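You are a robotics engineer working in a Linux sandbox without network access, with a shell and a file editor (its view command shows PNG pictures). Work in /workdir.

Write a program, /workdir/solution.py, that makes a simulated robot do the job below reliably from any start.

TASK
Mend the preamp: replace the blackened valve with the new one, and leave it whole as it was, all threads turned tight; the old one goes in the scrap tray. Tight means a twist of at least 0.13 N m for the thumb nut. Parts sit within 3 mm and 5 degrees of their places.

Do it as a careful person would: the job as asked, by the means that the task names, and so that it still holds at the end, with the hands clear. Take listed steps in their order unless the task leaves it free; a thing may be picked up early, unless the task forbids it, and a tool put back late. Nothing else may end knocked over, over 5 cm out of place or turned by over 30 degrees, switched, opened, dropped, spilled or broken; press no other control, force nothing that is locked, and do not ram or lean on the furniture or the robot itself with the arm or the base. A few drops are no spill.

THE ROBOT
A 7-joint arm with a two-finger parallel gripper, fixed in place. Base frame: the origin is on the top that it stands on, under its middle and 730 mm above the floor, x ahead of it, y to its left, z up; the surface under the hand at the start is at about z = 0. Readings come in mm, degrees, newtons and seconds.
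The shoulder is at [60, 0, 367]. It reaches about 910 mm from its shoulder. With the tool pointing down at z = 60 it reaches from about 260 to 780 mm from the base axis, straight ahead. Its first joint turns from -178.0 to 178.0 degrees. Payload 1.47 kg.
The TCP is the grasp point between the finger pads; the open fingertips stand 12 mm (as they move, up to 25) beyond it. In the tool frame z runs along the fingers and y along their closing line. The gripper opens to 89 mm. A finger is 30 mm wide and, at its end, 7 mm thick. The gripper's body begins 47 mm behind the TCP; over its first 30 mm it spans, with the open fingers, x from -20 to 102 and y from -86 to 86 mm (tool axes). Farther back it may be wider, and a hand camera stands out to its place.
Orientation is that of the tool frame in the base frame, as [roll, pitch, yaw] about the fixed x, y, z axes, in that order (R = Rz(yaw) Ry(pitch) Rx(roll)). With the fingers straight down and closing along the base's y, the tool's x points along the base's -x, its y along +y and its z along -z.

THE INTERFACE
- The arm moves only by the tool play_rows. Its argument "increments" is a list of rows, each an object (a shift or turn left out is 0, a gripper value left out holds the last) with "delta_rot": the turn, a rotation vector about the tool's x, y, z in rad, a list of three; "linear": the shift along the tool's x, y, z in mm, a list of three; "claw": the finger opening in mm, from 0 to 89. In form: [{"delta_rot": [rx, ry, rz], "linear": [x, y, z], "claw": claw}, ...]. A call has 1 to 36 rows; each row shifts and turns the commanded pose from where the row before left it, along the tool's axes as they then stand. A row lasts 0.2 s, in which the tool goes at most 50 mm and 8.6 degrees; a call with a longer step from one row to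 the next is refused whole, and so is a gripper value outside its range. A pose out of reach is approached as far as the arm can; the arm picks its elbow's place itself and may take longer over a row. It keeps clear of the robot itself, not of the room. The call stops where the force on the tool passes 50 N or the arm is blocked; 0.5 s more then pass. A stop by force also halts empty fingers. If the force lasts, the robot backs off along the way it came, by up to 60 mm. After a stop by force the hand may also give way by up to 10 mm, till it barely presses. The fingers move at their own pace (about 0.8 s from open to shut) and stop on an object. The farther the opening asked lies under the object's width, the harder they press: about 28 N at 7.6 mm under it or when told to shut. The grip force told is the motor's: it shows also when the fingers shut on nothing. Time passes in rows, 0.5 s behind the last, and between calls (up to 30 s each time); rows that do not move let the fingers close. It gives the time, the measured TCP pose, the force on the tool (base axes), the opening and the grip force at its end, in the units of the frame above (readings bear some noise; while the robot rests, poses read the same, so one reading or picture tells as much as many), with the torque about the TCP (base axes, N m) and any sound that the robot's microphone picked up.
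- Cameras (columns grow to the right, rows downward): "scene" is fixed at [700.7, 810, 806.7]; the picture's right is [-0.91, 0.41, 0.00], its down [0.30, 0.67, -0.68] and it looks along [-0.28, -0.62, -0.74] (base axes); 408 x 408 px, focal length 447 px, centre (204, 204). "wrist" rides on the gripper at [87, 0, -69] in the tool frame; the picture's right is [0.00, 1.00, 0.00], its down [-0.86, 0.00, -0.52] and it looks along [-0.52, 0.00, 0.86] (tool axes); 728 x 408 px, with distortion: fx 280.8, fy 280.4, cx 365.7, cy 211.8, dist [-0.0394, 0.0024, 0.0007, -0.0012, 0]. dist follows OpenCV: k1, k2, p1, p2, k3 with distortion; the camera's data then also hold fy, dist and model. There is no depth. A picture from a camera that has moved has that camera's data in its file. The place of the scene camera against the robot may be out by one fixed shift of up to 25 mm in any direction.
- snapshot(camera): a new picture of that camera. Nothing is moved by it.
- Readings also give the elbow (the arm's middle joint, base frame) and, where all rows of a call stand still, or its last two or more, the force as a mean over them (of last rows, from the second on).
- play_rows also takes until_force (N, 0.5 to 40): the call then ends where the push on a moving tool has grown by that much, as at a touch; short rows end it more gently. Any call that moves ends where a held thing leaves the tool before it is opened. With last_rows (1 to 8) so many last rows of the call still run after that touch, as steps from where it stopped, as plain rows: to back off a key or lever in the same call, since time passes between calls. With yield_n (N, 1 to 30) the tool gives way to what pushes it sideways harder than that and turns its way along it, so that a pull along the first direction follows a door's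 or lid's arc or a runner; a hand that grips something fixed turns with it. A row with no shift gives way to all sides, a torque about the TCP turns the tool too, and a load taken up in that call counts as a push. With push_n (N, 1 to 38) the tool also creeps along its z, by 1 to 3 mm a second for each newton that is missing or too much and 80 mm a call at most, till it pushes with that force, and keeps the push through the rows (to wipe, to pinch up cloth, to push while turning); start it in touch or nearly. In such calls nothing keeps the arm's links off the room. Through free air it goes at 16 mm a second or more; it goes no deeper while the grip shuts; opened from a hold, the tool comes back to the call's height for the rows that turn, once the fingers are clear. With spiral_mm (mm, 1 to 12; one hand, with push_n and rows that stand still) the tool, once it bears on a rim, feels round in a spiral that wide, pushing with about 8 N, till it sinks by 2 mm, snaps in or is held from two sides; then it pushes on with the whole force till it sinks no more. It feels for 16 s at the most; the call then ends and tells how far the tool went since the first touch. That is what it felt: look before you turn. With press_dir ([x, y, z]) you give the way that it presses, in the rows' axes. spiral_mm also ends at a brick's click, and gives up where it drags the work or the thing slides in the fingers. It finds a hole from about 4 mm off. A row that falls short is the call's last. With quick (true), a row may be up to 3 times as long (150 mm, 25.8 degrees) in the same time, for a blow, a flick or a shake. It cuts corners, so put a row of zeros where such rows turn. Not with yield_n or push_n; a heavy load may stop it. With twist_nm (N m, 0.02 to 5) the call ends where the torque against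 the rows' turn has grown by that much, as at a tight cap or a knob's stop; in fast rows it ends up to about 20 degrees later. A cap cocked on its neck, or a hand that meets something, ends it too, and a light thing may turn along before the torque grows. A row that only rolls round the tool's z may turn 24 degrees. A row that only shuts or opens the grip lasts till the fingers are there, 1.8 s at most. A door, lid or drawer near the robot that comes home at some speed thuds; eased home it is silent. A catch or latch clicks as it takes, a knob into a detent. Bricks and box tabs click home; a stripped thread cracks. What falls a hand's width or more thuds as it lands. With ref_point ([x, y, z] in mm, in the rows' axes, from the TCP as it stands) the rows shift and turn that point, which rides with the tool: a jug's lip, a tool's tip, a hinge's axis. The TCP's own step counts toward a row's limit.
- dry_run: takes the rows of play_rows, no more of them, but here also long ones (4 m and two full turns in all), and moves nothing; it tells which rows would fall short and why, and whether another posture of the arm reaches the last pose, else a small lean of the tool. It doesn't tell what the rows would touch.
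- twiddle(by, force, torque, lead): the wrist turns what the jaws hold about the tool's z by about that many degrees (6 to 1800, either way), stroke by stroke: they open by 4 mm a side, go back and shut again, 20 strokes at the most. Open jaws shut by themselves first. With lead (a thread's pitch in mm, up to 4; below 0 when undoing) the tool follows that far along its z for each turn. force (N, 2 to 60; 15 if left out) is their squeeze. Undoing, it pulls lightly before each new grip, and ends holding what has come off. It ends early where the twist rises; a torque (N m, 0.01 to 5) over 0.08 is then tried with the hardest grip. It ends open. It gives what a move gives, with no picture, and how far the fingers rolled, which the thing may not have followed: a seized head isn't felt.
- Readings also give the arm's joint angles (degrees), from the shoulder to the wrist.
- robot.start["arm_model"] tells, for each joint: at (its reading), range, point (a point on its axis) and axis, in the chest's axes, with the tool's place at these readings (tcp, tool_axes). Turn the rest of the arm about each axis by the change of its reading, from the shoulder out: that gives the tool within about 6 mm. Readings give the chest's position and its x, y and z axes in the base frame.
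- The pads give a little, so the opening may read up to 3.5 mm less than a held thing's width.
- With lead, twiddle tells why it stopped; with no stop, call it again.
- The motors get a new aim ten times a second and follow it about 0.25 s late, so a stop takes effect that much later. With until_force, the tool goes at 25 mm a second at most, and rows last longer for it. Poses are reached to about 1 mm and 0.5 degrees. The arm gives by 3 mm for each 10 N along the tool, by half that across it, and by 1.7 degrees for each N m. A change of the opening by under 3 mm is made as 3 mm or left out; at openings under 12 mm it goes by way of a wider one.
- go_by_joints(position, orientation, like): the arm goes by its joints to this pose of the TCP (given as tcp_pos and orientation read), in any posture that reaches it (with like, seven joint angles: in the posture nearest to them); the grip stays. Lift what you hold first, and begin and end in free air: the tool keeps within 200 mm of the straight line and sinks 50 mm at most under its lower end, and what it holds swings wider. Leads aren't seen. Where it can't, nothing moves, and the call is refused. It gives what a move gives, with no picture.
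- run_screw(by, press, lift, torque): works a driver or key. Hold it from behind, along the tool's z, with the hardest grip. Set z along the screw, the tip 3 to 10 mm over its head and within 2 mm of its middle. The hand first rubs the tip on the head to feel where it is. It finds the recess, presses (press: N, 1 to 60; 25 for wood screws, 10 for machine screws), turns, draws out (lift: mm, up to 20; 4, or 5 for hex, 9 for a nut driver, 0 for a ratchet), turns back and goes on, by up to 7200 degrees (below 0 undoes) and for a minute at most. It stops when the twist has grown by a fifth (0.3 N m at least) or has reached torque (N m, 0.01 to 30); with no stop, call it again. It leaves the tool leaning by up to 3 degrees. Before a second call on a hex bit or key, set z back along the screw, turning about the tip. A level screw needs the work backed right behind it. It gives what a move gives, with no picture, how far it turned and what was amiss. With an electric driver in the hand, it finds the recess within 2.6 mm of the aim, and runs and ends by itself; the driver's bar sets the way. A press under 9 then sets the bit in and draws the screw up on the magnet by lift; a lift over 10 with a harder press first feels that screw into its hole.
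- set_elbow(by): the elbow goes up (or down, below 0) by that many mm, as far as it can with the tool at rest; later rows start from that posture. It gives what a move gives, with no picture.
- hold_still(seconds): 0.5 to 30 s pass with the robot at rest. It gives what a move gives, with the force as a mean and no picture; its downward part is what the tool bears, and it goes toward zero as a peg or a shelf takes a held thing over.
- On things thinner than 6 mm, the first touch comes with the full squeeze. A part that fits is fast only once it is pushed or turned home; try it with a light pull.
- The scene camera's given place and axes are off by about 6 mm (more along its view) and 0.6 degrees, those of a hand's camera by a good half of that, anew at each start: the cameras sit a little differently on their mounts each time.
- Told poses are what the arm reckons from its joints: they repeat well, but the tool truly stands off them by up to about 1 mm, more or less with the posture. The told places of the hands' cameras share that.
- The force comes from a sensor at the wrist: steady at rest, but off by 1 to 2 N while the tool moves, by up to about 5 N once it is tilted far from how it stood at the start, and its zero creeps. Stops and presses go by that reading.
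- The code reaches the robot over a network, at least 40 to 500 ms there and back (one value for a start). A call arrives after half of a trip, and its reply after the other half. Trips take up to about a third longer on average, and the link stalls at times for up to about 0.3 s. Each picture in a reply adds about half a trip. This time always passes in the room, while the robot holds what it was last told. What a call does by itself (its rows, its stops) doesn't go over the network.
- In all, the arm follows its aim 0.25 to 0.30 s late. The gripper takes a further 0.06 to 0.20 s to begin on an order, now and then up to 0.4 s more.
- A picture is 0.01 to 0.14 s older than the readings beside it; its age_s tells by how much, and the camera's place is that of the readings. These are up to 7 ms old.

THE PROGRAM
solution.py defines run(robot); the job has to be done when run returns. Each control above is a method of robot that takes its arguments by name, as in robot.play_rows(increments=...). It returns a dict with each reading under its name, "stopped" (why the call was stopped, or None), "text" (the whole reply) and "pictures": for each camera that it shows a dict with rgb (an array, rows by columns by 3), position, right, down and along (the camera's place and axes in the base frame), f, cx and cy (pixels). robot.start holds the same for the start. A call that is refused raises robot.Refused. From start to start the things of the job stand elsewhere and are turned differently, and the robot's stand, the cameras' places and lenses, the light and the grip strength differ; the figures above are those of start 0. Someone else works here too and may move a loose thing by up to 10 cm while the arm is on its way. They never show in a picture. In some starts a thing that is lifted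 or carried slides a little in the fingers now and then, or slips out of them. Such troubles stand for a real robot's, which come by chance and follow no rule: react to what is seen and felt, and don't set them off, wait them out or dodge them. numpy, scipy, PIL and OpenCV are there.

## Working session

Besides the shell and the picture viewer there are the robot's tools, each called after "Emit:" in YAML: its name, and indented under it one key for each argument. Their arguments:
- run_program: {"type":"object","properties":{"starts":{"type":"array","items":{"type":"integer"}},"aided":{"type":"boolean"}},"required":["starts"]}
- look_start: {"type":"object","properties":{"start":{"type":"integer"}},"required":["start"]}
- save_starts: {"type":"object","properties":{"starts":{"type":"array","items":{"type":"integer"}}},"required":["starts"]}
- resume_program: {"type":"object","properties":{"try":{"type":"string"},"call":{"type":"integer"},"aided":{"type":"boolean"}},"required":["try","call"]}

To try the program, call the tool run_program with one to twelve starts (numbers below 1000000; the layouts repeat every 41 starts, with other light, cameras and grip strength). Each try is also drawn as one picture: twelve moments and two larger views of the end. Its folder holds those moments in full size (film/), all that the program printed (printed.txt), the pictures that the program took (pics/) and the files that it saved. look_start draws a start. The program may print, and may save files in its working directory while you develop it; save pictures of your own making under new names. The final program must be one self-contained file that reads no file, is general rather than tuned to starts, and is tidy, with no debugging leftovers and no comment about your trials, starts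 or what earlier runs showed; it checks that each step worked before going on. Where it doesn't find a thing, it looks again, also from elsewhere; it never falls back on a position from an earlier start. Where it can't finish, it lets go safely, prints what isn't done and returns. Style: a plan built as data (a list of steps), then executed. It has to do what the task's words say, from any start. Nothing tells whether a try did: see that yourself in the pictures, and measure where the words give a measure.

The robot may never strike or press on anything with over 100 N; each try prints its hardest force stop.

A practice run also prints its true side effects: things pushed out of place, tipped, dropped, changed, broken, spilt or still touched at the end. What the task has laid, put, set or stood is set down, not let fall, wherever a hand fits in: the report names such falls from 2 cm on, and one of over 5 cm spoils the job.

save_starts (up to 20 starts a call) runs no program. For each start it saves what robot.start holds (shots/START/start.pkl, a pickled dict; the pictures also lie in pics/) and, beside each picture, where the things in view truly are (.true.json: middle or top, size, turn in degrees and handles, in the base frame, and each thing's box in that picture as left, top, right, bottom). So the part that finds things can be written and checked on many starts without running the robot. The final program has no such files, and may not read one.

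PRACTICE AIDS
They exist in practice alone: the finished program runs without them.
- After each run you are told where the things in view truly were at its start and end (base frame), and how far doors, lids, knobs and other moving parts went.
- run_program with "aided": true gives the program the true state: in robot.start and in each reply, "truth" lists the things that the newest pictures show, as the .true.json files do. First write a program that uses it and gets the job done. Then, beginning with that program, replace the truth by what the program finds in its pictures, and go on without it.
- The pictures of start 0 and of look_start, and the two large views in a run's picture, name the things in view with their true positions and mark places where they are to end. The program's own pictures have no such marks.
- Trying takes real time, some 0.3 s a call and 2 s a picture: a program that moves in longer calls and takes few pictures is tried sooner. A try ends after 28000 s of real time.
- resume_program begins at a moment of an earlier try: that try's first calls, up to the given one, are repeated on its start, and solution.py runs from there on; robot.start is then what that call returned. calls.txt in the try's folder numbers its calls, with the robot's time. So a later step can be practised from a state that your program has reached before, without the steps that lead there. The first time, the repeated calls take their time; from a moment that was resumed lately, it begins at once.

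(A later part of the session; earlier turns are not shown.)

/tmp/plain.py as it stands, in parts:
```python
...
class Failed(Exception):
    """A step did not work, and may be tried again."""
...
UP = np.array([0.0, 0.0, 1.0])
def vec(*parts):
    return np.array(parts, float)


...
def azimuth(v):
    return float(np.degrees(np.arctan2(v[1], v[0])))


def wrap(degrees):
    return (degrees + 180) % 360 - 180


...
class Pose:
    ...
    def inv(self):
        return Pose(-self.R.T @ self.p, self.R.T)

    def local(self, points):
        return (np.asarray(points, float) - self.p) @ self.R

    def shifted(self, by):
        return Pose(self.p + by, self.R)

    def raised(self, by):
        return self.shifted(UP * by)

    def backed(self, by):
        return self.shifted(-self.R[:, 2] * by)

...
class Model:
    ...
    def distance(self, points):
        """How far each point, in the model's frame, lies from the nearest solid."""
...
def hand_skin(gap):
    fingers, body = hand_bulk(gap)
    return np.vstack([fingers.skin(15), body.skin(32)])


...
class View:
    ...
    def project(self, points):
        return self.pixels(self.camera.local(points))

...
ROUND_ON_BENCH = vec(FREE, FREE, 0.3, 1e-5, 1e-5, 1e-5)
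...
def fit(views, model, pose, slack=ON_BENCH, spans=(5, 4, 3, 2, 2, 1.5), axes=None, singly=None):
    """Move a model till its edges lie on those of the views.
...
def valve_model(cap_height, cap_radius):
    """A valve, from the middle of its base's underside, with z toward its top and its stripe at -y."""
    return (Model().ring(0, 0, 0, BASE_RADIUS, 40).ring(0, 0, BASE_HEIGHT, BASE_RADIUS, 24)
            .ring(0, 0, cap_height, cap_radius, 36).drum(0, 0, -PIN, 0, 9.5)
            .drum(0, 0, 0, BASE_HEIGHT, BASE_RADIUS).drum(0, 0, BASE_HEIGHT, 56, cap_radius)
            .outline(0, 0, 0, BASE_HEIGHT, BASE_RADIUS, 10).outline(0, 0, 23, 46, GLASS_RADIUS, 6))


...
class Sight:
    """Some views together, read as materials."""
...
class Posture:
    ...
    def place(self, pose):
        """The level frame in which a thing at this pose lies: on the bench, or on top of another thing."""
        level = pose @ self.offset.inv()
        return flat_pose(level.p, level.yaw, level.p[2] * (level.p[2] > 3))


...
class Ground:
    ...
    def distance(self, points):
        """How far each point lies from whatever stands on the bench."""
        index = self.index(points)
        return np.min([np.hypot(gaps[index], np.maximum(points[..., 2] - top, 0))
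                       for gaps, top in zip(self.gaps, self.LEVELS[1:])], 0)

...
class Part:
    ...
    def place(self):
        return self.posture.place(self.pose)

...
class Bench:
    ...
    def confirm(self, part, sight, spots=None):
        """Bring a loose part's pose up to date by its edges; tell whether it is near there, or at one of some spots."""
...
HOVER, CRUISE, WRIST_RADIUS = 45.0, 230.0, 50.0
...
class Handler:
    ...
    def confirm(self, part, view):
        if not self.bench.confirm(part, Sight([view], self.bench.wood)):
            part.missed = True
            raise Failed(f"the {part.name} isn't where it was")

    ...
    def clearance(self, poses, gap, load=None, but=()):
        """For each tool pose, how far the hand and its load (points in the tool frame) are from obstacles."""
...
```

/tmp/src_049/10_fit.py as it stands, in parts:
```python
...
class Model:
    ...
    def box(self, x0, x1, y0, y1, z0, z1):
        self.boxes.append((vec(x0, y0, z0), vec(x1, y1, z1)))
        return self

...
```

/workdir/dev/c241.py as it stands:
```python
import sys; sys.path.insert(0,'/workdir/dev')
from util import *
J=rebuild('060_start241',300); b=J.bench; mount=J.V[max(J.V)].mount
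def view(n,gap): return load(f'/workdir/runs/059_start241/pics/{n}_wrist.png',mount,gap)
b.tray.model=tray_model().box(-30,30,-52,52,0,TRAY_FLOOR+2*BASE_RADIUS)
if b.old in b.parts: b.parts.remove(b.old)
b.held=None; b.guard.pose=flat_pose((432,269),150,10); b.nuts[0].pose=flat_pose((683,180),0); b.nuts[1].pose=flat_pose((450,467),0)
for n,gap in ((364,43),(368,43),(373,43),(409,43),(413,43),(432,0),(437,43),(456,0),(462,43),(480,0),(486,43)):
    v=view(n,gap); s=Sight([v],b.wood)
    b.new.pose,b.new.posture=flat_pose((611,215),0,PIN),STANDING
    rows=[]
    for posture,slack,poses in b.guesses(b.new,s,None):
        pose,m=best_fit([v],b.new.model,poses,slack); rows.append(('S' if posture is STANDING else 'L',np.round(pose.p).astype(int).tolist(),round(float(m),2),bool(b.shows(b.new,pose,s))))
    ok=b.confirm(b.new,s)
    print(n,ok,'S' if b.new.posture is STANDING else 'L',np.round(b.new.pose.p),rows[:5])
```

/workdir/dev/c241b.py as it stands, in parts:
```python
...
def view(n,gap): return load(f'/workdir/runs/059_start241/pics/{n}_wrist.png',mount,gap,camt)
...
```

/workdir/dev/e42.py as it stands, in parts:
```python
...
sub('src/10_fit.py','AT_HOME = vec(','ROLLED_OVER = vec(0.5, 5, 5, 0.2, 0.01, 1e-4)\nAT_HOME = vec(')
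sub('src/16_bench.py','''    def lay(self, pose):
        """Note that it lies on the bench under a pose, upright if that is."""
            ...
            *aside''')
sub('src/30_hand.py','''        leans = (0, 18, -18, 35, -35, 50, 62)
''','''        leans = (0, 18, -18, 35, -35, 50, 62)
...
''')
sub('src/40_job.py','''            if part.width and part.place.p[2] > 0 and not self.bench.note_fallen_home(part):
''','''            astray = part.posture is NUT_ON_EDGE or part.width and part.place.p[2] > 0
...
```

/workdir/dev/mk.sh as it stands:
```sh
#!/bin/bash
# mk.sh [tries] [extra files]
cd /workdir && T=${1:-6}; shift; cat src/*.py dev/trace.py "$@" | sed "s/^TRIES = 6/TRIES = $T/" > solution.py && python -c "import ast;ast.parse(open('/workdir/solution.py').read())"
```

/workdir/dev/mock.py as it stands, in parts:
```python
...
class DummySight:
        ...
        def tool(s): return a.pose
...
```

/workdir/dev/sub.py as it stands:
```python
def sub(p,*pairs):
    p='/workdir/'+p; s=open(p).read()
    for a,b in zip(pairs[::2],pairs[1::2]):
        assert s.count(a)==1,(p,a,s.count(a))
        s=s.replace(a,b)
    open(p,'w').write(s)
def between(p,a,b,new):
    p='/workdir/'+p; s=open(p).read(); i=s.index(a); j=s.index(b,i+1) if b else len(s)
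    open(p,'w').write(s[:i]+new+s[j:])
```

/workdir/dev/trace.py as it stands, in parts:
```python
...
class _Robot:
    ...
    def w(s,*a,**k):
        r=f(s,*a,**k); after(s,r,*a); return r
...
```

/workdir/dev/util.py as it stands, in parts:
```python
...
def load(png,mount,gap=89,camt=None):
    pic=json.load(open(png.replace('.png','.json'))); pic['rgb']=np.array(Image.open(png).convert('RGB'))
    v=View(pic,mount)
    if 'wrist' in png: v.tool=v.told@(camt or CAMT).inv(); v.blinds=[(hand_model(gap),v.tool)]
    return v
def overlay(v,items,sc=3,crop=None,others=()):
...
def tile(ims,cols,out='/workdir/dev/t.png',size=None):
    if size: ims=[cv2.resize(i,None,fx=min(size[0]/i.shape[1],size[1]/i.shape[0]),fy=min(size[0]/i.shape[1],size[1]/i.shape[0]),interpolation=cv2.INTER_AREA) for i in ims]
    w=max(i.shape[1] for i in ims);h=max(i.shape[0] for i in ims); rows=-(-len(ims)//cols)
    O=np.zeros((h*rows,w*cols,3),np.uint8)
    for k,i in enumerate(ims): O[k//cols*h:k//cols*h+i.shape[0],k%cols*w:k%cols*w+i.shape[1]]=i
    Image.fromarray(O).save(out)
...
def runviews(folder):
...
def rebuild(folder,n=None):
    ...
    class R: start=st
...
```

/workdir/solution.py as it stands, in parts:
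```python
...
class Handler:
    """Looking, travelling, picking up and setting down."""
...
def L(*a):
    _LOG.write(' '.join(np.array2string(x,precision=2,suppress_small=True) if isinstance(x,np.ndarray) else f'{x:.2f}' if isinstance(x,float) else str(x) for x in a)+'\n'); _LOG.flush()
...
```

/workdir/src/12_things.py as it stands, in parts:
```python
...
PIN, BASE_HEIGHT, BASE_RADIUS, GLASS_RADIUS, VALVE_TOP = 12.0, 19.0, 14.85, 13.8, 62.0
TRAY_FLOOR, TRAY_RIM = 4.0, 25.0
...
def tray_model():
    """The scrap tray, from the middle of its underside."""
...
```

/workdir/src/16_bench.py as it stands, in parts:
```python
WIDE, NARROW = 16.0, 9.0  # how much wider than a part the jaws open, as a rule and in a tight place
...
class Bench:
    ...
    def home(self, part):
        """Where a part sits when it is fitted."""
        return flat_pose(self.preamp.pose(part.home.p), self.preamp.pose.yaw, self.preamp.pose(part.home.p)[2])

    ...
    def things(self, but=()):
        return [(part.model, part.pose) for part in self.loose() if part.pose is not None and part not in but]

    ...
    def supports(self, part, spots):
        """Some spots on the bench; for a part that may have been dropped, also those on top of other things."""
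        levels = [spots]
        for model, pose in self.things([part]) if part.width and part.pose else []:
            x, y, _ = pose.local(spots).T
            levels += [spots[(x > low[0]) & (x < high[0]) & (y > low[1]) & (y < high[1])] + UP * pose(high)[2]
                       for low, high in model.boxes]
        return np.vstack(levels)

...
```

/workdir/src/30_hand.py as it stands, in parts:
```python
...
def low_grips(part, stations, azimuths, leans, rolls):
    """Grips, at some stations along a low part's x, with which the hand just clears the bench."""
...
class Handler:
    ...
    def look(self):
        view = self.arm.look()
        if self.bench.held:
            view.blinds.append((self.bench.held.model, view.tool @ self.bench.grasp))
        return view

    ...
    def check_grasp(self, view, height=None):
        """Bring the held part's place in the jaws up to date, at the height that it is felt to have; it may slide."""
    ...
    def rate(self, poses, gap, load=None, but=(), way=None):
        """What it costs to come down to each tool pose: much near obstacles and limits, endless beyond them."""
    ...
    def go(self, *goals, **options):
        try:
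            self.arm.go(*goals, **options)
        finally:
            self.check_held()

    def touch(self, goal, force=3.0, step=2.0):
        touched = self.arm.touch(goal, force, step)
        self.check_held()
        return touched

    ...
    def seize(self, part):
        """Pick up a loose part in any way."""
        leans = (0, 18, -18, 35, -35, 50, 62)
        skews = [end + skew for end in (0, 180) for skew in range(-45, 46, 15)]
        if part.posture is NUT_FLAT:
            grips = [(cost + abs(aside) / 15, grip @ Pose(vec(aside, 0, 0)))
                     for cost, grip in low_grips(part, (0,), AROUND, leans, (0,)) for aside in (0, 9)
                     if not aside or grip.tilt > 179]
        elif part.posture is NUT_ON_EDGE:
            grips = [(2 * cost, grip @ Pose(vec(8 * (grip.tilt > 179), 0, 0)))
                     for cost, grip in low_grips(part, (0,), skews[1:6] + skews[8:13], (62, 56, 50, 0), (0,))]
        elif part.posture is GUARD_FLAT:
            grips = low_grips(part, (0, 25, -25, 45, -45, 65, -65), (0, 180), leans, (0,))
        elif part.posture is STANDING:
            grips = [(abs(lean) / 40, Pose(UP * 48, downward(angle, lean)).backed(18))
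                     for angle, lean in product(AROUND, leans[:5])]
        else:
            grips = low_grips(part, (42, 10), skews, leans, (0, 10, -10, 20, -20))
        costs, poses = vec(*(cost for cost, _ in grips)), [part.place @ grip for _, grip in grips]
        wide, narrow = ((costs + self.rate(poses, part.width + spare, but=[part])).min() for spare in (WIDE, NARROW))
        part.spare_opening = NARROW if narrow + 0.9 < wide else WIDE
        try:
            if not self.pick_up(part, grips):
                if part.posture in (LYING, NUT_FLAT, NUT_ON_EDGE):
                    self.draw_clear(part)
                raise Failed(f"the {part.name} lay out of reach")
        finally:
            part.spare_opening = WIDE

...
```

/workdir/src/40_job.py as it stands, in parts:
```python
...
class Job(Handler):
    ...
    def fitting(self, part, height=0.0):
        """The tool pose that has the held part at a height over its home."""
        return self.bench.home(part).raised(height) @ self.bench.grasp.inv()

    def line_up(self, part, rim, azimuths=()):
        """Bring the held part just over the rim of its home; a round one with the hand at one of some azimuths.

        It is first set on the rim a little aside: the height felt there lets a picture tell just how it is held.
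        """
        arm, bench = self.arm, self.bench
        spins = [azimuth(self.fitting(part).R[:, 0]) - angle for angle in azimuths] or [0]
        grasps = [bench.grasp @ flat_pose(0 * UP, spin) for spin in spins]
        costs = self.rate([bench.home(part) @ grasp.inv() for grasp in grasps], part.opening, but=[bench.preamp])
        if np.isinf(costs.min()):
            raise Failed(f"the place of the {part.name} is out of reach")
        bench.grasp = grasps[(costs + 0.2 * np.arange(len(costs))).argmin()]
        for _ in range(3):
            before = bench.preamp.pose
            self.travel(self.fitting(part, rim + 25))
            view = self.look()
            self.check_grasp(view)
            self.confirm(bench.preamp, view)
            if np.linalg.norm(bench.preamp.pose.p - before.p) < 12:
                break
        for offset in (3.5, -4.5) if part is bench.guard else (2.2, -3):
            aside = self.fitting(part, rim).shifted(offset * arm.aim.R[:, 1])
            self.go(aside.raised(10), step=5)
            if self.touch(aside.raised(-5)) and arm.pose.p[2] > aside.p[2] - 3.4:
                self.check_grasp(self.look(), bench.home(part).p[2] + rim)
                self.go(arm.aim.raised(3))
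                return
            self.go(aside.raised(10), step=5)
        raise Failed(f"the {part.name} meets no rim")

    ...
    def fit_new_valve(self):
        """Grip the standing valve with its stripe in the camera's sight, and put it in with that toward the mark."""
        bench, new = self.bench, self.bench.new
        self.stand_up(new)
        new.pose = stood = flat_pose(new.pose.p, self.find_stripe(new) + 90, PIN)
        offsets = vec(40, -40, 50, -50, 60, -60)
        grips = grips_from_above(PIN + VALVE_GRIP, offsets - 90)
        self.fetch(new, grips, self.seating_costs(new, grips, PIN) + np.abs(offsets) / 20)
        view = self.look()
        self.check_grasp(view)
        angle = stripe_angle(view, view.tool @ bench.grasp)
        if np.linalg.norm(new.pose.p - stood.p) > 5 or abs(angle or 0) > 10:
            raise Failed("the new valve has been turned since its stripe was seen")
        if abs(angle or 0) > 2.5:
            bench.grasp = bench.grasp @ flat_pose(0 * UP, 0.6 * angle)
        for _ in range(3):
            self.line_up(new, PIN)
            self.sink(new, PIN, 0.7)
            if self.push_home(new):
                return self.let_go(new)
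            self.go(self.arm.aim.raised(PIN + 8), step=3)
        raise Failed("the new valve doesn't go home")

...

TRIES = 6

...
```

```bash
cd /workdir && python - <<'E'
import cv2, json, numpy as np
ims=[]
for n in ('252','281','309','336'):
    im=cv2.imread(f'runs/059_start245/pics/{n}_wrist.png')[60:380,150:590].copy()
    cv2.putText(im,n,(5,25),0,0.8,(0,255,255),2); ims.append(im)
cv2.imwrite('dev/t.png',np.vstack([np.hstack(ims[i:i+2]) for i in (0,2)]))
E
cat > dev/c245.py <<'E'
import sys; sys.path.insert(0,'/workdir/dev')
from util import *
J=rebuild('060_start245',209); b=J.bench; w=J.V[209]; mount=w.mount; camt=w.tool.inv()@w.told
for n in (252,281,309,336):
    v=load(f'/workdir/runs/059_start245/pics/{n}_wrist.png',mount,43.6,camt)
    b.confirm(b.new,Sight([v],b.wood)); b.confirm(b.tray,Sight([v],b.wood))
    g=v.tool.backed(-HOVER); sk=g(hand_skin(43.6))
    print(n,'valve',b.new.pose.p,round(b.new.place.yaw),'tray',b.tray.pose.p,'grip in place',b.new.place.local(g.p),'az',round(wrap(azimuth(g.R[:,0])-b.new.place.yaw)),'tilt',round(180-g.tilt),
      'room',J.clearance([g],43.6,but=[b.new]),'to valve',b.new.model.distance(b.new.pose.local(sk)).min().round(1),'low',sk[:,2].min().round(1))
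E
python dev/c245.py
```

```text
252 valve [447.38 127.93  15.09] -128 tray [497.3   33.89   0.  ] grip in place [ 9.08 -2.61 34.1 ] az 4 tilt 21 room [1.65] to valve 6.1 low 2.5
281 valve [446.64 130.88  14.89] -127 tray [502.78  34.14   0.  ] grip in place [ 9.73 -1.84 29.99] az 178 tilt 10 room [6.79] to valve 6.1 low 1.8
309 valve [446.08 130.41  14.67] -127 tray [506.78  31.86   0.  ] grip in place [10.01 -2.27 33.53] az 174 tilt 20 room [11.06] to valve 5.5 low 2.0
336 valve [447.02 131.09  15.47] -129 tray [505.9   29.35   0.  ] grip in place [ 8.37 -1.75 34.33] az -178 tilt 21 room [10.31] to valve 5.6 low 2.8
```

View /workdir/dev/t.png

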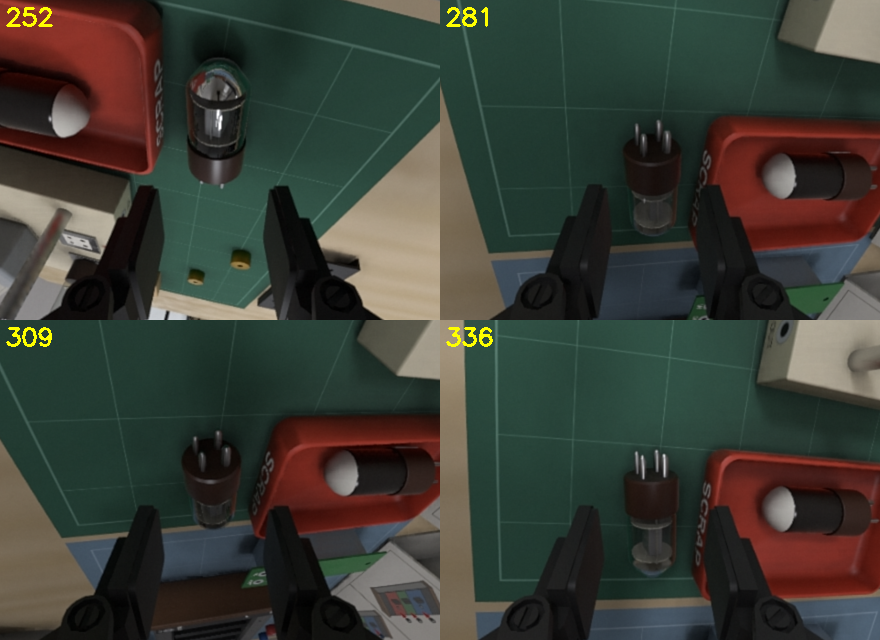

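```bash
cd /workdir && python - <<'E'
import sys; sys.path.insert(0,'dev')
from sub import sub
sub('src/16_bench.py',
'''        """Some spots on the bench; for a part that may have been dropped, also those on top of other things."""
        levels = [spots]
        for model, pose in self.things([part]) if part.width and part.pose else []:
''','''        """Some spots on the bench; for a part that may have been dropped, also those on top of other things.

        The tray is left out, since the old valve in it would pass for a valve lying on top of it.
        """
        levels, dropped = [spots], part.width and part.pose and (part.missed or part.place.p[2] > 0)
        for model, pose in self.things([part, self.tray]) if dropped else []:
''')
sub('src/40_job.py',
'''        for offset in (3.5, -4.5) if part is bench.guard else (2.2, -3):
            aside = self.fitting(part, rim).shifted(offset * arm.aim.R[:, 1])
            self.go(aside.raised(10), step=5)
            if self.touch(aside.raised(-5)) and arm.pose.p[2] > aside.p[2] - 3.4:
                self.check_grasp(self.look(), bench.home(part).p[2] + rim)
                self.go(arm.aim.raised(3))
                return
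            self.go(aside.raised(10), step=5)
''','''        other_side = np.inf
        for offset in (3.5, -4.5) if part is bench.guard else (2.2, -3):
            aside = self.fitting(part, rim).shifted(offset * arm.aim.R[:, 1])
            self.go(aside.raised(10), step=5)
            if self.touch(aside.raised(-7)):
                depth = aside.p[2] - arm.pose.p[2]
                if depth < 3.4 or abs(depth - other_side) < 1:  # It can't have gone in from both sides.
                    self.check_grasp(self.look(), bench.home(part).p[2] + rim)
                    self.go(arm.aim.raised(3))
                    return
                other_side = depth
            self.go(aside.raised(10), step=5)
''',
'''        if np.linalg.norm(new.pose.p - stood.p) > 5 or abs(angle or 0) > 10:
            raise Failed("the new valve has been turned since its stripe was seen")
''','''        moved = np.linalg.norm(new.pose.p - stood.p) > 5
        if moved if angle is None else abs(angle) > 10:
            raise Failed("the new valve has been turned since its stripe was seen")
''','TRIES = 6','TRIES = 8')
sub('src/30_hand.py','narrow + 0.9 < wide','narrow + 0.6 < wide')
E
sed -i 's/T=${1:-6}/T=${1:-8}/; s/\^TRIES = 6/^TRIES = 8/' dev/mk.sh
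sed -i 's/    b.new.pose,b.new.posture=flat_pose((611,215),0,PIN),STANDING/    b.new.pose,b.new.posture,b.new.missed=flat_pose((611,215),0,PIN),STANDING,MISSED/; s/^from util import \*/from util import *\nMISSED=len(sys.argv)>1/' dev/c241.py; python dev/c241.py | cut -c1-32 | tr '\n' ';'; echo; python dev/c241.py m | cut -c1-32 | tr '\n' ';'; echo
cat > dev/c245b.py <<'E'
import sys; sys.path.insert(0,'/workdir/dev')
from util import *
J=rebuild('060_start245',205); b=J.bench; part=b.new
b.tray.model=tray_model().box(-30,30,-52,52,0,TRAY_FLOOR+2*BASE_RADIUS)
skews = [end + skew for end in (0, 180) for skew in range(-45, 46, 15)]
grips = low_grips(part, (42, 10), skews, (0, 18, -18, 35, -35, 50, 62), (0, 10, -10, 20, -20))
costs, poses = vec(*(cost for cost, _ in grips)), [part.place @ grip for _, grip in grips]
for spare in (WIDE,NARROW):
    c=costs+J.rate(poses,part.width+spare,but=[part]); i=c.argmin(); print(spare,round(c[i],2),round(costs[i],2),J.clearance([poses[i]],part.width+spare,but=[part]),grips[i][1].p,round(azimuth(grips[i][1].R[:,0])))
print(b.tray.pose.p)
E
python dev/c245b.py; grep -n "GUARD_RIM\|^STUD_TOP\|STUD_TOP =" src/12_things.py src/10_fit.py | head -3
```

```text
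364 True S [610. 212.  12.] [('S;368 True S [614. 214.  12.] [('S;373 True S [611. 215.  12.] [('S;409 True S [608. 209.  12.] [('S;413 True S [615. 215.  12.] [('S;432 True S [611. 213.  12.] [('S;437 True S [610. 215.  12.] [('S;456 True S [616. 215.  12.] [('S;462 True S [610. 215.  12.] [('S;480 True S [610. 213.  12.] [('S;486 True S [614. 215.  12.] [('S;
364 True S [610. 212.  12.] [('S;368 True S [614. 214.  12.] [('S;373 True S [611. 215.  12.] [('S;409 True S [608. 209.  12.] [('S;413 True S [615. 215.  12.] [('S;432 True S [611. 213.  12.] [('S;437 True S [610. 215.  12.] [('S;456 True S [616. 215.  12.] [('S;462 True S [610. 215.  12.] [('S;480 True S [610. 213.  12.] [('S;486 True S [614. 215.  12.] [('S;
16.0 6.77 5.07 [6.05] [11.22 -2.74 34.07] 48
9.0 4.16 1.83 [2.98] [ 8.93 -2.8  34.07] -177
[496.05  33.38  -0.  ]
src/12_things.py:5:DECK, SOCKET_TOP, GUARD_TOP, STUD_TOP = 33.0, 36.0, 105.4, 115.0
src/12_things.py:6:GUARD_HEIGHT, GUARD_RIM, NUT_HEIGHT, NUT_RADIUS, PITCH = 10.1, 12.0, 13.0, 9.45, 0.8
```

```bash
cd /workdir && sed -i "s/rebuild('060_start245',205)/rebuild('060_start245',209)/" dev/c245b.py && cat >> dev/c245b.py <<'E'
print(part.pose.p,part.place.yaw)
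E
python dev/c245b.py; sed -n '/^def hand_skin/,/^def hand_bulk/p;/^def hand_model/,/^$/p' src/*.py | head -40
```

```text
16.0 4.22 1.83 [2.72] [ 8.93 -2.8  34.07] -177
9.0 3.41 1.53 [5.22] [10.   -2.6  30.63] 180
[496.05  33.38  -0.  ]
[445.35 128.09  15.11] -127.3354072010637
def hand_model(gap):
    """The fingers and the gripper's body as they stand in the hand camera's way, in the tool frame."""
    tip, half = finger_tip(gap), gap / 2
    model = Model().box(-38, 38, -55, 55, -160, -68)
    for inner, outer, width, z0, z1 in ((0, 7, 15, tip - 20, tip), (0, 15, 15, tip - 46, tip - 19),
                                        (4, 38, 18, tip - 72, tip - 46), (10, 70, 18, -100, tip - 62)):
        model.box(-width, width, half + inner, half + outer, z0, z1)
        model.box(-width, width, -half - outer, -half - inner, z0, z1)
    return model

def hand_skin(gap):
    fingers, body = hand_bulk(gap)
    return np.vstack([fingers.skin(15), body.skin(32)])


# ------------------------------------------------------------------ pictures

class View:
    """A picture, with its camera's place and its blinds: the models and poses of what is in its way."""

    def __init__(self, picture, mount=None):
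        self.rgb = np.asarray(picture["rgb"], np.float32)
        self.told = Pose(np.array(picture["position"], float),
                         np.column_stack([picture[k] for k in ("right", "down", "along")]))
        self.focal = vec(picture["f"], picture.get("fy", picture["f"]))
        self.centre = vec(picture["cx"], picture["cy"])
        self.dist = np.array(picture.get("dist", np.zeros(5)), float)
        self.mount = np.zeros(6) if mount is None else mount
        self.tool, self.blinds = None, []
        self.tone = np.sqrt(cv2.GaussianBlur(self.rgb, (0, 0), 0.6) + 10)

    @property
    def camera(self):
        return self.told.nudged(self.mount)

    def pixels(self, seen):
        """Where points that are given in the camera's frame show."""
        k1, k2, p1, p2, k3 = self.dist
        xy = np.clip(seen[..., :2] / np.maximum(seen[..., 2:], 1e-3), -2, 2)
        x, y = xy[..., 0], xy[..., 1]
```

```bash
cd /workdir && cat > dev/low.py <<'E'

# ---- development: the picture puts the held part too low in the jaws at every line-up
import sys as _sys
_cg=Handler.check_grasp
def _low(s,view,height=None):
    _cg(s,view,height)
    if height is None and _sys._getframe(1).f_code.co_name=='line_up':
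        s.bench.grasp=view.tool.inv()@(view.tool@s.bench.grasp).raised(-4.5); L('   INJECTED')
Handler.check_grasp=_low
E
dev/mk.sh 8 dev/low.py && grep -n "^TRIES" solution.py
```

```text
2108:TRIES = 8
```

Emit:
run_program:
  starts: [241,245,286]
  aided: false

```text
start 241: the program ran to its end; ended at 1042 s after 640 calls; force stops 0; side effects: none; picture: runs/061_start241/film.png
truly, at the start (base frame, mm): valve preamp middle [586.0, 369.0, 58.0], turned 149.0 degrees; valve guard middle [595.0, 385.0, 100.0], turned 149.0 degrees; valve middle [621.0, 370.0, 61.0], turned 149.0 degrees; valve middle [784.0, 297.0, 14.0], turned -141.0 degrees; thumb nut middle [666.0, 343.0, 112.0], turned 149.0 degrees; thumb nut middle [525.0, 427.0, 112.0], turned 149.0 degrees; blackened valve middle [569.0, 400.0, 61.0], turned 149.0 degrees; scrap tray top [566.0, 106.0, 4.0], turned -135.0 degrees
truly, at the end (base frame, mm): valve preamp middle [586.0, 369.0, 58.0], turned 149.0 degrees; valve guard middle [432.0, 269.0, 5.0], turned 150.0 degrees; valve middle [621.0, 370.0, 61.0], turned 149.0 degrees; valve middle [612.0, 217.0, 37.0], turned 105.0 degrees; thumb nut middle [684.0, 179.0, 7.0], turned -19.0 degrees; thumb nut middle [450.0, 467.0, 7.0], turned -18.0 degrees; blackened valve middle [574.0, 101.0, 19.0], turned 60.0 degrees; scrap tray top [566.0, 106.0, 4.0], turned -135.0 degrees; preamp leaflet middle [791.0, 55.0, 133.0], turned -138.0 degrees; scrap tray middle [566.0, 106.0, 13.0], turned -135.0 degrees; noise module middle [495.0, 33.0, 26.0], turned -138.0 degrees; valve block middle [806.0, 354.0, 10.0], turned -130.0 degrees
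Trying to fit the new valve: the new valve meets no rim.
Trying to fit the new valve: the new valve meets no rim.
Trying to fit the new valve: the new valve has been turned since its stripe was seen.
Trying to fit the new valve: the new valve has been turned since its stripe was seen.
Trying to fit the new valve: the new valve has been turned since its stripe was seen.
Trying to fit the new valve: the new valve has been turned since its stripe was seen.
Trying to fit the new valve: the new valve meets no rim.
Trying to fit the new valve: the new valve has fallen over.
Not done: fit the new valve; put the guard back; screw on the left thumb nut; screw on the right thumb nut; slide the preamp back; look the work over.

start 245: the program ran to its end; ended at 1848 s after 998 calls; force stops 0; side effects: none; picture: runs/061_start245/film.png
truly, at the start (base frame, mm): valve preamp middle [636.0, 150.0, 58.0], turned -138.0 degrees; valve guard middle [624.0, 164.0, 100.0], turned -138.0 degrees; valve middle [647.0, 184.0, 61.0], turned -138.0 degrees; valve middle [431.0, 109.0, 15.0], turned -53.0 degrees; thumb nut middle [685.0, 218.0, 112.0], turned -138.0 degrees; thumb nut middle [563.0, 109.0, 112.0], turned -138.0 degrees; blackened valve middle [602.0, 143.0, 61.0], turned -138.0 degrees; scrap tray top [495.0, 36.0, 4.0], turned -135.0 degrees; noise module middle [424.0, -38.0, 26.0], turned -138.0 degrees; scrap tray middle [495.0, 36.0, 13.0], turned -135.0 degrees; preamp leaflet middle [739.0, -11.0, 133.0], turned -134.0 degrees; modular synth case middle [245.0, -104.0, 22.0], turned -135.0 degrees; modular synth leaflet middle [406.0, -349.0, 133.0], turned -135.0 degrees
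truly, at the end (base frame, mm): valve preamp middle [636.0, 150.0, 58.0], turned -138.0 degrees; valve guard middle [625.0, 165.0, 100.0], turned -139.0 degrees; valve middle [646.0, 184.0, 61.0], turned -138.0 degrees; valve middle [602.0, 144.0, 61.0], turned -138.0 degrees; thumb nut middle [685.0, 219.0, 112.0], turned 54.0 degrees; thumb nut middle [563.0, 109.0, 112.0], turned -156.0 degrees; blackened valve middle [506.0, 43.0, 19.0], turned -133.0 degrees; scrap tray top [495.0, 35.0, 4.0], turned -135.0 degrees; preamp leaflet middle [739.0, -11.0, 133.0], turned -134.0 degrees; valve block middle [715.0, 296.0, 10.0], turned -135.0 degrees; scrap tray middle [495.0, 35.0, 13.0], turned -135.0 degrees; noise module middle [424.0, -38.0, 26.0], turned -138.0 degrees
Trying to fit the new valve: the new valve meets no rim.
Trying to fit the new valve: the new valve meets no rim.
Trying to screw on the left thumb nut: the left thumb nut meets no rim.
Trying to screw on the right thumb nut: the right thumb nut meets no rim.
Trying to screw on the right thumb nut: the right thumb nut meets no rim.
Trying to screw on the right thumb nut: the right thumb nut meets no rim.
Trying to screw on the right thumb nut: the right thumb nut meets no rim.
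Trying to screw on the right thumb nut: the right thumb nut meets no rim.
Trying to screw on the right thumb nut: the right thumb nut meets no rim.
Trying to screw on the right thumb nut: the right thumb nut meets no rim.
The preamp is mended.

start 286: the program ran to its end; ended at 1218 s after 758 calls; force stops 0; side effects: none; picture: runs/061_start286/film.png
truly, at the start (base frame, mm): valve preamp middle [636.0, 150.0, 58.0], turned -138.0 degrees; valve guard middle [624.0, 164.0, 100.0], turned -138.0 degrees; valve middle [647.0, 184.0, 61.0], turned -138.0 degrees; valve middle [431.0, 109.0, 15.0], turned -53.0 degrees; thumb nut middle [685.0, 218.0, 112.0], turned -138.0 degrees; thumb nut middle [563.0, 109.0, 112.0], turned -138.0 degrees; blackened valve middle [602.0, 143.0, 61.0], turned -138.0 degrees; scrap tray top [495.0, 36.0, 4.0], turned -135.0 degrees
truly, at the end (base frame, mm): valve preamp middle [636.0, 150.0, 58.0], turned -138.0 degrees; valve guard middle [624.0, 164.0, 100.0], turned -138.0 degrees; valve middle [647.0, 184.0, 61.0], turned -138.0 degrees; valve middle [602.0, 144.0, 61.0], turned -138.0 degrees; thumb nut middle [405.0, 350.0, 7.0], turned -114.0 degrees; thumb nut middle [522.0, 271.0, 7.0], turned 69.0 degrees; blackened valve middle [496.0, 29.0, 19.0], turned 36.0 degrees; scrap tray top [496.0, 35.0, 4.0], turned -135.0 degrees; valve block middle [716.0, 295.0, 10.0], turned -135.0 degrees; scrap tray middle [496.0, 35.0, 13.0], turned -135.0 degrees
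Trying to fit the new valve: the fingers met something at the new valve.
Trying to screw on the left thumb nut: the left thumb nut slipped out of the jaws.
Trying to screw on the left thumb nut: the left thumb nut doesn't lie as it did.
Trying to screw on the left thumb nut: the left thumb nut meets no rim.
Trying to screw on the left thumb nut: the left thumb nut meets no rim.
Trying to screw on the left thumb nut: the left thumb nut meets no rim.
Trying to screw on the left thumb nut: the left thumb nut took no thread that way up.
Trying to screw on the left thumb nut: the left thumb nut meets no rim.
Trying to screw on the left thumb nut: the arm didn't get there: the held thing left the tool; the commanded pose is now the measured one.
Not done: screw on the left thumb nut; screw on the right thumb nut; slide the preamp back; look the work over.
```

```bash
cd /workdir && python - <<'E'
import re
for s in (241,245,286):
    out=[]
    for l in open(f'runs/061_start{s}/trace.txt'):
        if l.startswith('== '): out.append('\n'+l[3:22].strip()+':') if ('fit the' in l or 'back' in l or 'screw on' in l) else None
        m=re.match(r'#(\d+) \S+ (\S*line_up\S*) (\{.*?\})? ?\[(.*?)\].*F \[(.*?)\]',l)
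        if m and m.group(2).startswith('touch<touch<line_up'): out.append(f"t{m.group(4).split(',')[2].strip()}{'*' if 'STOP' in l else ''}/F{m.group(5).split(',')[2].strip()}")
        m=re.match(r'\s+(grasp|hold) \[(.*?)\]',l)
        if m and any(o.startswith('\n') for o in out): out.append(m.group(1)[0]+'%.1f'%float(m.group(2).split()[2]))
        if 'FAILED' in l: out.append('['+l.strip()[-14:]+']')
        if l.startswith('   stripe') and 'None None' not in l: out.append('s%.0f'%float(l.split()[1]))
    print(s,' '.join(out))
E
sed -n '/    def touch/,/^$/p' src/20_arm.py
```

```text
241 [ nothing moved] 
fit the new valve 1: h9.3 h48.9 g50.1 s11 s8 h54.1 g53.7 s-1 g56.1 t102.7/F-0.3 t102.5/F0.0 [e meets no rim] s0 h54.2 g52.9 s2 g54.9 t102.4/F2.1 t102.3/F1.9 [e meets no rim] s2 h53.4 g50.4 [tripe was seen] s-3 s-0 h54.3 g52.6 [tripe was seen] s1 h54.4 g55.3 [tripe was seen] s2 s-0 h53.6 g52.2 [tripe was seen] s0 h54.6 g56.2 g57.0 t104.1/F-0.2 t103.9/F-0.1 [e meets no rim] [as fallen over]
245 [ nothing moved] 
fit the new valve 1: h12.6 h49.8 g49.2 s-38 h54.5 g54.2 s3 g54.6 t102.8/F1.7 t102.8*/F0.6 [e meets no rim] s1 h54.5 g53.9 s-5 g53.5 t101.5*/F1.5 t102.6*/F0.3 [e meets no rim] s6 s0 h54.0 g53.0 g52.2 t102.0*/F0.3 t102.1*/F0.3 g53.3 
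put the guard back: h15.0 g15.0 t132.4*/F-0.2 t132.4*/F1.3 g15.0 
screw on the left t: h27.6 g28.8 t142.6*/F0.3 t142.5/F1.8 [t meets no rim] h27.6 g29.0 t143.0*/F0.4 t142.9*/F0.3 g28.5 g28.0 
screw on the right: h27.3 g28.8 t142.4/F-0.3 t142.2/F0.4 [t meets no rim] h27.5 g28.8 t142.6*/F0.2 t142.6/F1.0 [t meets no rim] h27.3 g28.6 t142.0/F0.0 t142.2/F0.4 [t meets no rim] h27.7 g29.0 t142.7/F1.0 t142.7/F0.8 [t meets no rim] h27.8 g29.2 t142.5/F0.5 t142.6/F0.5 [t meets no rim] h28.1 g29.4 t143.2/F1.4 t143.4*/F0.8 [t meets no rim] h27.4 g28.8 t142.0/F1.8 t142.6*/F0.5 [t meets no rim] h27.3 g28.6 t142.4*/F0.7 t142.6*/F0.9 g27.1 
slide the preamp ba:
286 [ nothing moved] 
fit the new valve 1: [ the new valve] h20.1 h47.7 g47.2 s-27 h54.1 g52.5 s2 g53.6 t102.0*/F0.6 t102.2*/F0.6 g53.8 
put the guard back: h15.1 g15.0 t132.4*/F0.1 t132.4*/F0.5 g15.0 
screw on the left t: h27.7 [e measured one] [ut of the jaws] [ lie as it did] h23.9 h28.0 g28.4 t142.7/F1.7 t142.7/F1.8 [t meets no rim] h27.7 g28.8 t142.6/F1.9 t142.7/F1.9 [t meets no rim] h27.8 g29.2 t142.8/F0.1 t142.7/F0.3 [t meets no rim] h27.7 g29.7 t144.3*/F0.5 t144.3*/F0.4 g29.1 h27.2 h28.1 h18.0 [ad that way up] h27.1 g27.8 t142.0/F1.9 t141.9/F1.5 [t meets no rim] [e measured one] [ut of the jaws]
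    def touch(self, goal, force=3.0, step=2.0):
        """Go gently toward a pose; tell whether something was met on the way."""
        start, way = self.aim, unit(goal.p - self.aim.p)
        if self.move(goal, step=step, until_force=force):
            return False
        self.aim = Pose(start.p + way * ((self.pose.p - start.p) @ way), goal.R)
        return True
```

```bash
cd /workdir && python - <<'E'
import sys; sys.path.insert(0,'dev')
from sub import sub
sub('src/40_job.py','if self.touch(aside.raised(-7)):','if self.touch(aside.raised(-9)):')
E
awk '/== fit the new valve/,0' runs/061_start241/trace.txt | grep "look$\|seen new\|stripe\|FAILED" | tr '\n' ' ' | sed -e 's/  */ /g' -e 's/seen new valve True//g' -e 's/ look//g' -e 's/\[\]//g' -e 's/FAILED the new valve/\nF:/g' -e 's/\(\.[0-9]\)[0-9]/\1/g' | sed -e 's/\(#[0-9]* \)\{4\}\[[^]]*\] [-0-9.]* \(\[[^]]*\] [-0-9.]* \)\?/S /g' | cut -c1-330; cat src/14_ground.py | sed -n 1,91p
```

```text
#205  [772.4 318.8 15.3] -61.0 #209  [771.5 318.9 14.8] -54.3 #219 #230  [432.4 364.0 15.1] 144.6 #237 #243 #249 420.0 travel<find_stripe<fit_new_valve [428.1, 382.7, 179.3] az -44.7 q7 51 F [0.5, -0.7, -0.2] Mz 0.0 gap 43.2 #250 421.8 swing<travel<find_stripe [396.3, 415.5, 180.8] az 50.9 q7 1 F [0.0, 0.1, 0.6] Mz 0.0 gap 43.2 
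F: meets no rim #296 #299 #302 #305 #309 #318  [609.9 215.5 11.9] 90.1 #319 534.8 swing<travel<find_stripe [610.2, 214.7, 180.0] az 21.4 q7 -1 F [0.0, -0.5, 0.1] Mz 0.0 gap 43.2 #322  [613.2 216.4 11.9] 90.1 stripe 0.5 90.6  #327  [612.6 217.4 12.0] 90.6 #334 stripe 2.4 93.0  #339 
F: meets no rim #350 #353 #356 #359 #363 #372  [607.0 213.0 12. ] -179.9 #373 618.3 swing<travel<find_stripe [607.4, 213.5, 179.5] az 21.4 q7 0 F [0.3, -0.5, 0.0] Mz 0.0 gap 43.2 #376  [612.3 216.4 11.8] -179.9 stripe None None  #377 626.0 travel<find_stripe<fit_new_valve [607.3, 213.2, 180.0] az 21.3 q7 0 F [0.7, -0.3, 0.1] Mz 
F: has been turned since its stripe was seen #398 #401 #404 #407 #411 #420  [608.9 211.0 11.9] 74.9 #421 691.8 swing<travel<find_stripe [609.4, 211.2, 180.6] az 21.0 q7 0 F [0.4, -0.3, 0.4] Mz 0.0 gap 43.2 #424  [610.2 215.7 11.9 ] 74.9 stripe -2.8 72.0  #425 698.2 travel<find_stripe<fit_new_valve [608.7, 210.4, 179.2] az 21.2 q
F: has been turned since its stripe was seen #446 #449 #452 #455 #459 #468  [604.2 211.1 11.9] -165.1 #469 763.1 swing<travel<find_stripe [604.0, 211.1, 179.7] az 21.2 q7 0 F [0.4, -0.3, -0.2] Mz 0.0 gap 43.2 #472  [611.2 215.2 12.0] -165.1 stripe None None  #473 770.1 travel<find_stripe<fit_new_valve [604.0, 211.6, 180.3] az 21
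F: has been turned since its stripe was seen #494 #497 #500 #503 #507 #516  [614.9 218.7 11.9] 29.9 #517 840.0 swing<travel<find_stripe [615.2, 218.5, 180.0] az 21.3 q7 1 F [0.6, -0.3, 0.1] Mz 0.0 gap 43.2 #520  [611.5 213.8 11.9] 29.9 stripe None None  #521 846.1 travel<find_stripe<fit_new_valve [614.9, 218.2, 179.7] az 21.3 q7
F: has been turned since its stripe was seen #557 #560 #563 #566 #570 #579  [306.0 343.3 12.0] 120.1 #580 944.5 swing<travel<find_stripe [306.0, 343.5, 180.2] az 54.1 q7 1 F [0.8, -0.5, 0.2] Mz 0.0 gap 43.2 #583  [306.5 342.3 11.9] 120.1 stripe 0.4 120.5  #588  [307.2 342.2 11.8] 120.5 #595 stripe None None  #600 
F: meets no rim #611 #614 #617 #620 #624 #633  [612.8 212.6 11.9] 104.8 #634 1030.1 swing<travel<find_stripe [613.1, 211.9, 179.5] az 20.8 q7 0 F [0.6, -0.8, 0.0] Mz 0.0 gap 43.2 #637  [568.8 188.0 14.9] 33.4 
F: has fallen over 
# ------------------------------------------------------------------ the bench

class Ground:
    """A map of the bench: where it is bare, and how high whatever else stands on it may be.

    What the views don't show is taken from the map before, or else counts as cluttered.
    """

    CELL, SIZE, WORKING_ROOM = 5.0, 440, 200.0
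    LEVELS = (0, 25, 55, 80, 110, 140, 170, 200, 235, 275)

    def __init__(self, sight, things, before=None):
        axis = (np.arange(self.SIZE) - self.SIZE / 2) * self.CELL
        self.cells = grid(axis, axis, 0)
        like = {name: self.mapped(sight.each((name,), self.cells)[0] > 0.4).any(0)
                for name in ("wood", "mat", "cloth", "beech", "paper")}
        seen = self.mapped(sight.each(("wood",), self.cells)[1] > 0.5)
        hidden = self.mapped(np.array([self.hidden(view, things) for view in sight.views]))
        shown = (seen & ~hidden).any(0)
        clutter = ~(like["wood"] | like["mat"] | like["cloth"]) & (shown | ~seen.any(0))
        if before:
            like = {name: np.where(shown, like[name], before.like[name]) for name in like}
            clutter = np.where(shown, clutter, before.clutter)
        self.like, self.clutter = like, clutter
        clutter = ndimage.binary_opening(clutter, np.ones((3, 3)))
        bulky = ndimage.binary_opening(clutter & ~like["beech"], np.ones((6, 6)))
        stand = self.mapped((np.abs(self.cells[:, 0] + 12) < 190) & (np.abs(self.cells[:, 1]) < 178))
        self.heights = np.max([25.0 * clutter, 55.0 * bulky, 110.0 * stand], 0)

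        # Leaflets lean back from one side of the mat, and the bench's working room lies across from them.
        # The floor looks like the bench's wood, so elsewhere the bench counts only as far as things stand on it.
        mat = self.cells[self.largest(like["mat"]).ravel()]
        middle, (length, width), angle = cv2.minAreaRect(mat[:, :2].astype(np.float32))
        feet = np.vstack([mat] + [pose(model.skin(60)) for model, pose in things])
        sides, reaches = [], np.zeros(4)
        for quarter, (ahead, aside) in enumerate([(length, width), (width, length)] * 2):
            side = flat_pose(middle, angle + 90 * quarter) @ Pose(vec(ahead / 2, 0, 0))
            beyond, along, _ = self.mapped(side.local(self.cells).T)
            abreast = np.abs(along) < aside / 2 - 30
            sides.append(beyond)
            reaches[quarter] = max(reaches[quarter], side.local(feet)[:, 0].max() + 20)
            if (like["paper"] & clutter)[abreast & (np.abs(beyond - 150) < 150)].mean() > 0.25:
                foot = min((d for d in range(-80, 0, 5) if clutter[abreast & (np.abs(beyond - d) < 5)].mean() > 0.45),
                           default=0)
                slope = np.clip(1.45 * (beyond - foot) + 10, 0, 270)
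                self.heights = np.maximum(self.heights, (abreast | clutter) * slope)
                reaches[quarter - 2] = max(reaches[quarter - 2], self.WORKING_ROOM)
        on_bench = np.all(np.array(sides) < reaches[:, None, None], 0)
        self.gaps = np.array([self.distances(self.heights > level) for level in self.LEVELS[:-1]])
        surface = ndimage.binary_closing(like["wood"] | like["mat"], np.ones((3, 3)))
        self.room = self.distances(~(surface & on_bench & (self.heights == 0)))

    def mapped(self, values):
        return values.reshape(*values.shape[:-1], self.SIZE, self.SIZE)

    def index(self, points):
        index = np.round(points[..., :2] / self.CELL + self.SIZE / 2).astype(int).clip(0, self.SIZE - 1)
        return index[..., 0], index[..., 1]

    def distances(self, region):
        """For each cell, how far it lies from a region."""
        return cv2.distanceTransform((~region).astype(np.uint8), cv2.DIST_L2, 5).clip(0, 1e3) * self.CELL

    def hidden(self, view, things):
        """Which cells the view can't see for the things."""
        hidden = np.zeros(len(self.cells), bool)
        for model, pose in things:
            near = np.linalg.norm(self.cells - pose.p, axis=1) < 350
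            hidden[near] |= model.hides(pose.local(view.camera.p), pose.local(self.cells[near]), grow=10)
        return hidden

    @staticmethod
    def largest(region):
        """The largest piece of a region, with its thin lines filled in."""
        solid = ndimage.binary_closing(ndimage.binary_opening(region, np.ones((3, 3))), iterations=2)
        labels, count = ndimage.label(solid)
        if not count:
            raise Failed("the mat is not to be seen")
        return labels == 1 + np.bincount(labels.ravel())[1:].argmax()

    def distance(self, points):
        """How far each point lies from whatever stands on the bench."""
        index = self.index(points)
        return np.min([np.hypot(gaps[index], np.maximum(points[..., 2] - top, 0))
                       for gaps, top in zip(self.gaps, self.LEVELS[1:])], 0)

    def room_at(self, points):
        """How far the bare bench stretches round each point."""
        return self.room[self.index(points)]
```

```bash
cd /workdir && cat > dev/c241c.py <<'E'
import sys; sys.path.insert(0,'/workdir/dev')
from util import *
V=runviews('/workdir/runs/061_start241'); M=valve_model(46,12); ims=[]
for n in sorted(V):
    v=V[n]
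    if n in (376,381,386,424,429,472,477,520,525,637):
        nxt=V[min([k for k in V if k>n],default=n)]; p=nxt.parts['new valve']
        print(n,p.p,round(fit([v],M,p,ROUND_ON_BENCH,spans=(1.5,))[1],2))
        c=v.project(p(UP*25)).astype(int); c=v.project(vec(611,215,37)).astype(int)
        v.rgb=v.rgb*1.7; ims.append(overlay(v,[(M,p)],sc=3,crop=(c[0]-50,c[1]-62,c[0]+50,c[1]+62)))
tile(ims,5)
E
python dev/c241c.py
```

```text
376 [612.31 216.48  11.89] 0.74
381 [607.08 213.06  12.  ] 0.27
386 [613.57 217.55  12.04] 0.72
424 [610.28 215.72  11.9 ] 0.72
429 [608.98 211.05  12.  ] 0.31
472 [611.27 215.27  12.08] 0.76
477 [604.2 211.1  12. ] 0.25
520 [611.58 213.83  11.95] 0.7
525 [611.96 214.04  11.85] 0.88
637 [612.89 212.65  11.97] 0.36
```

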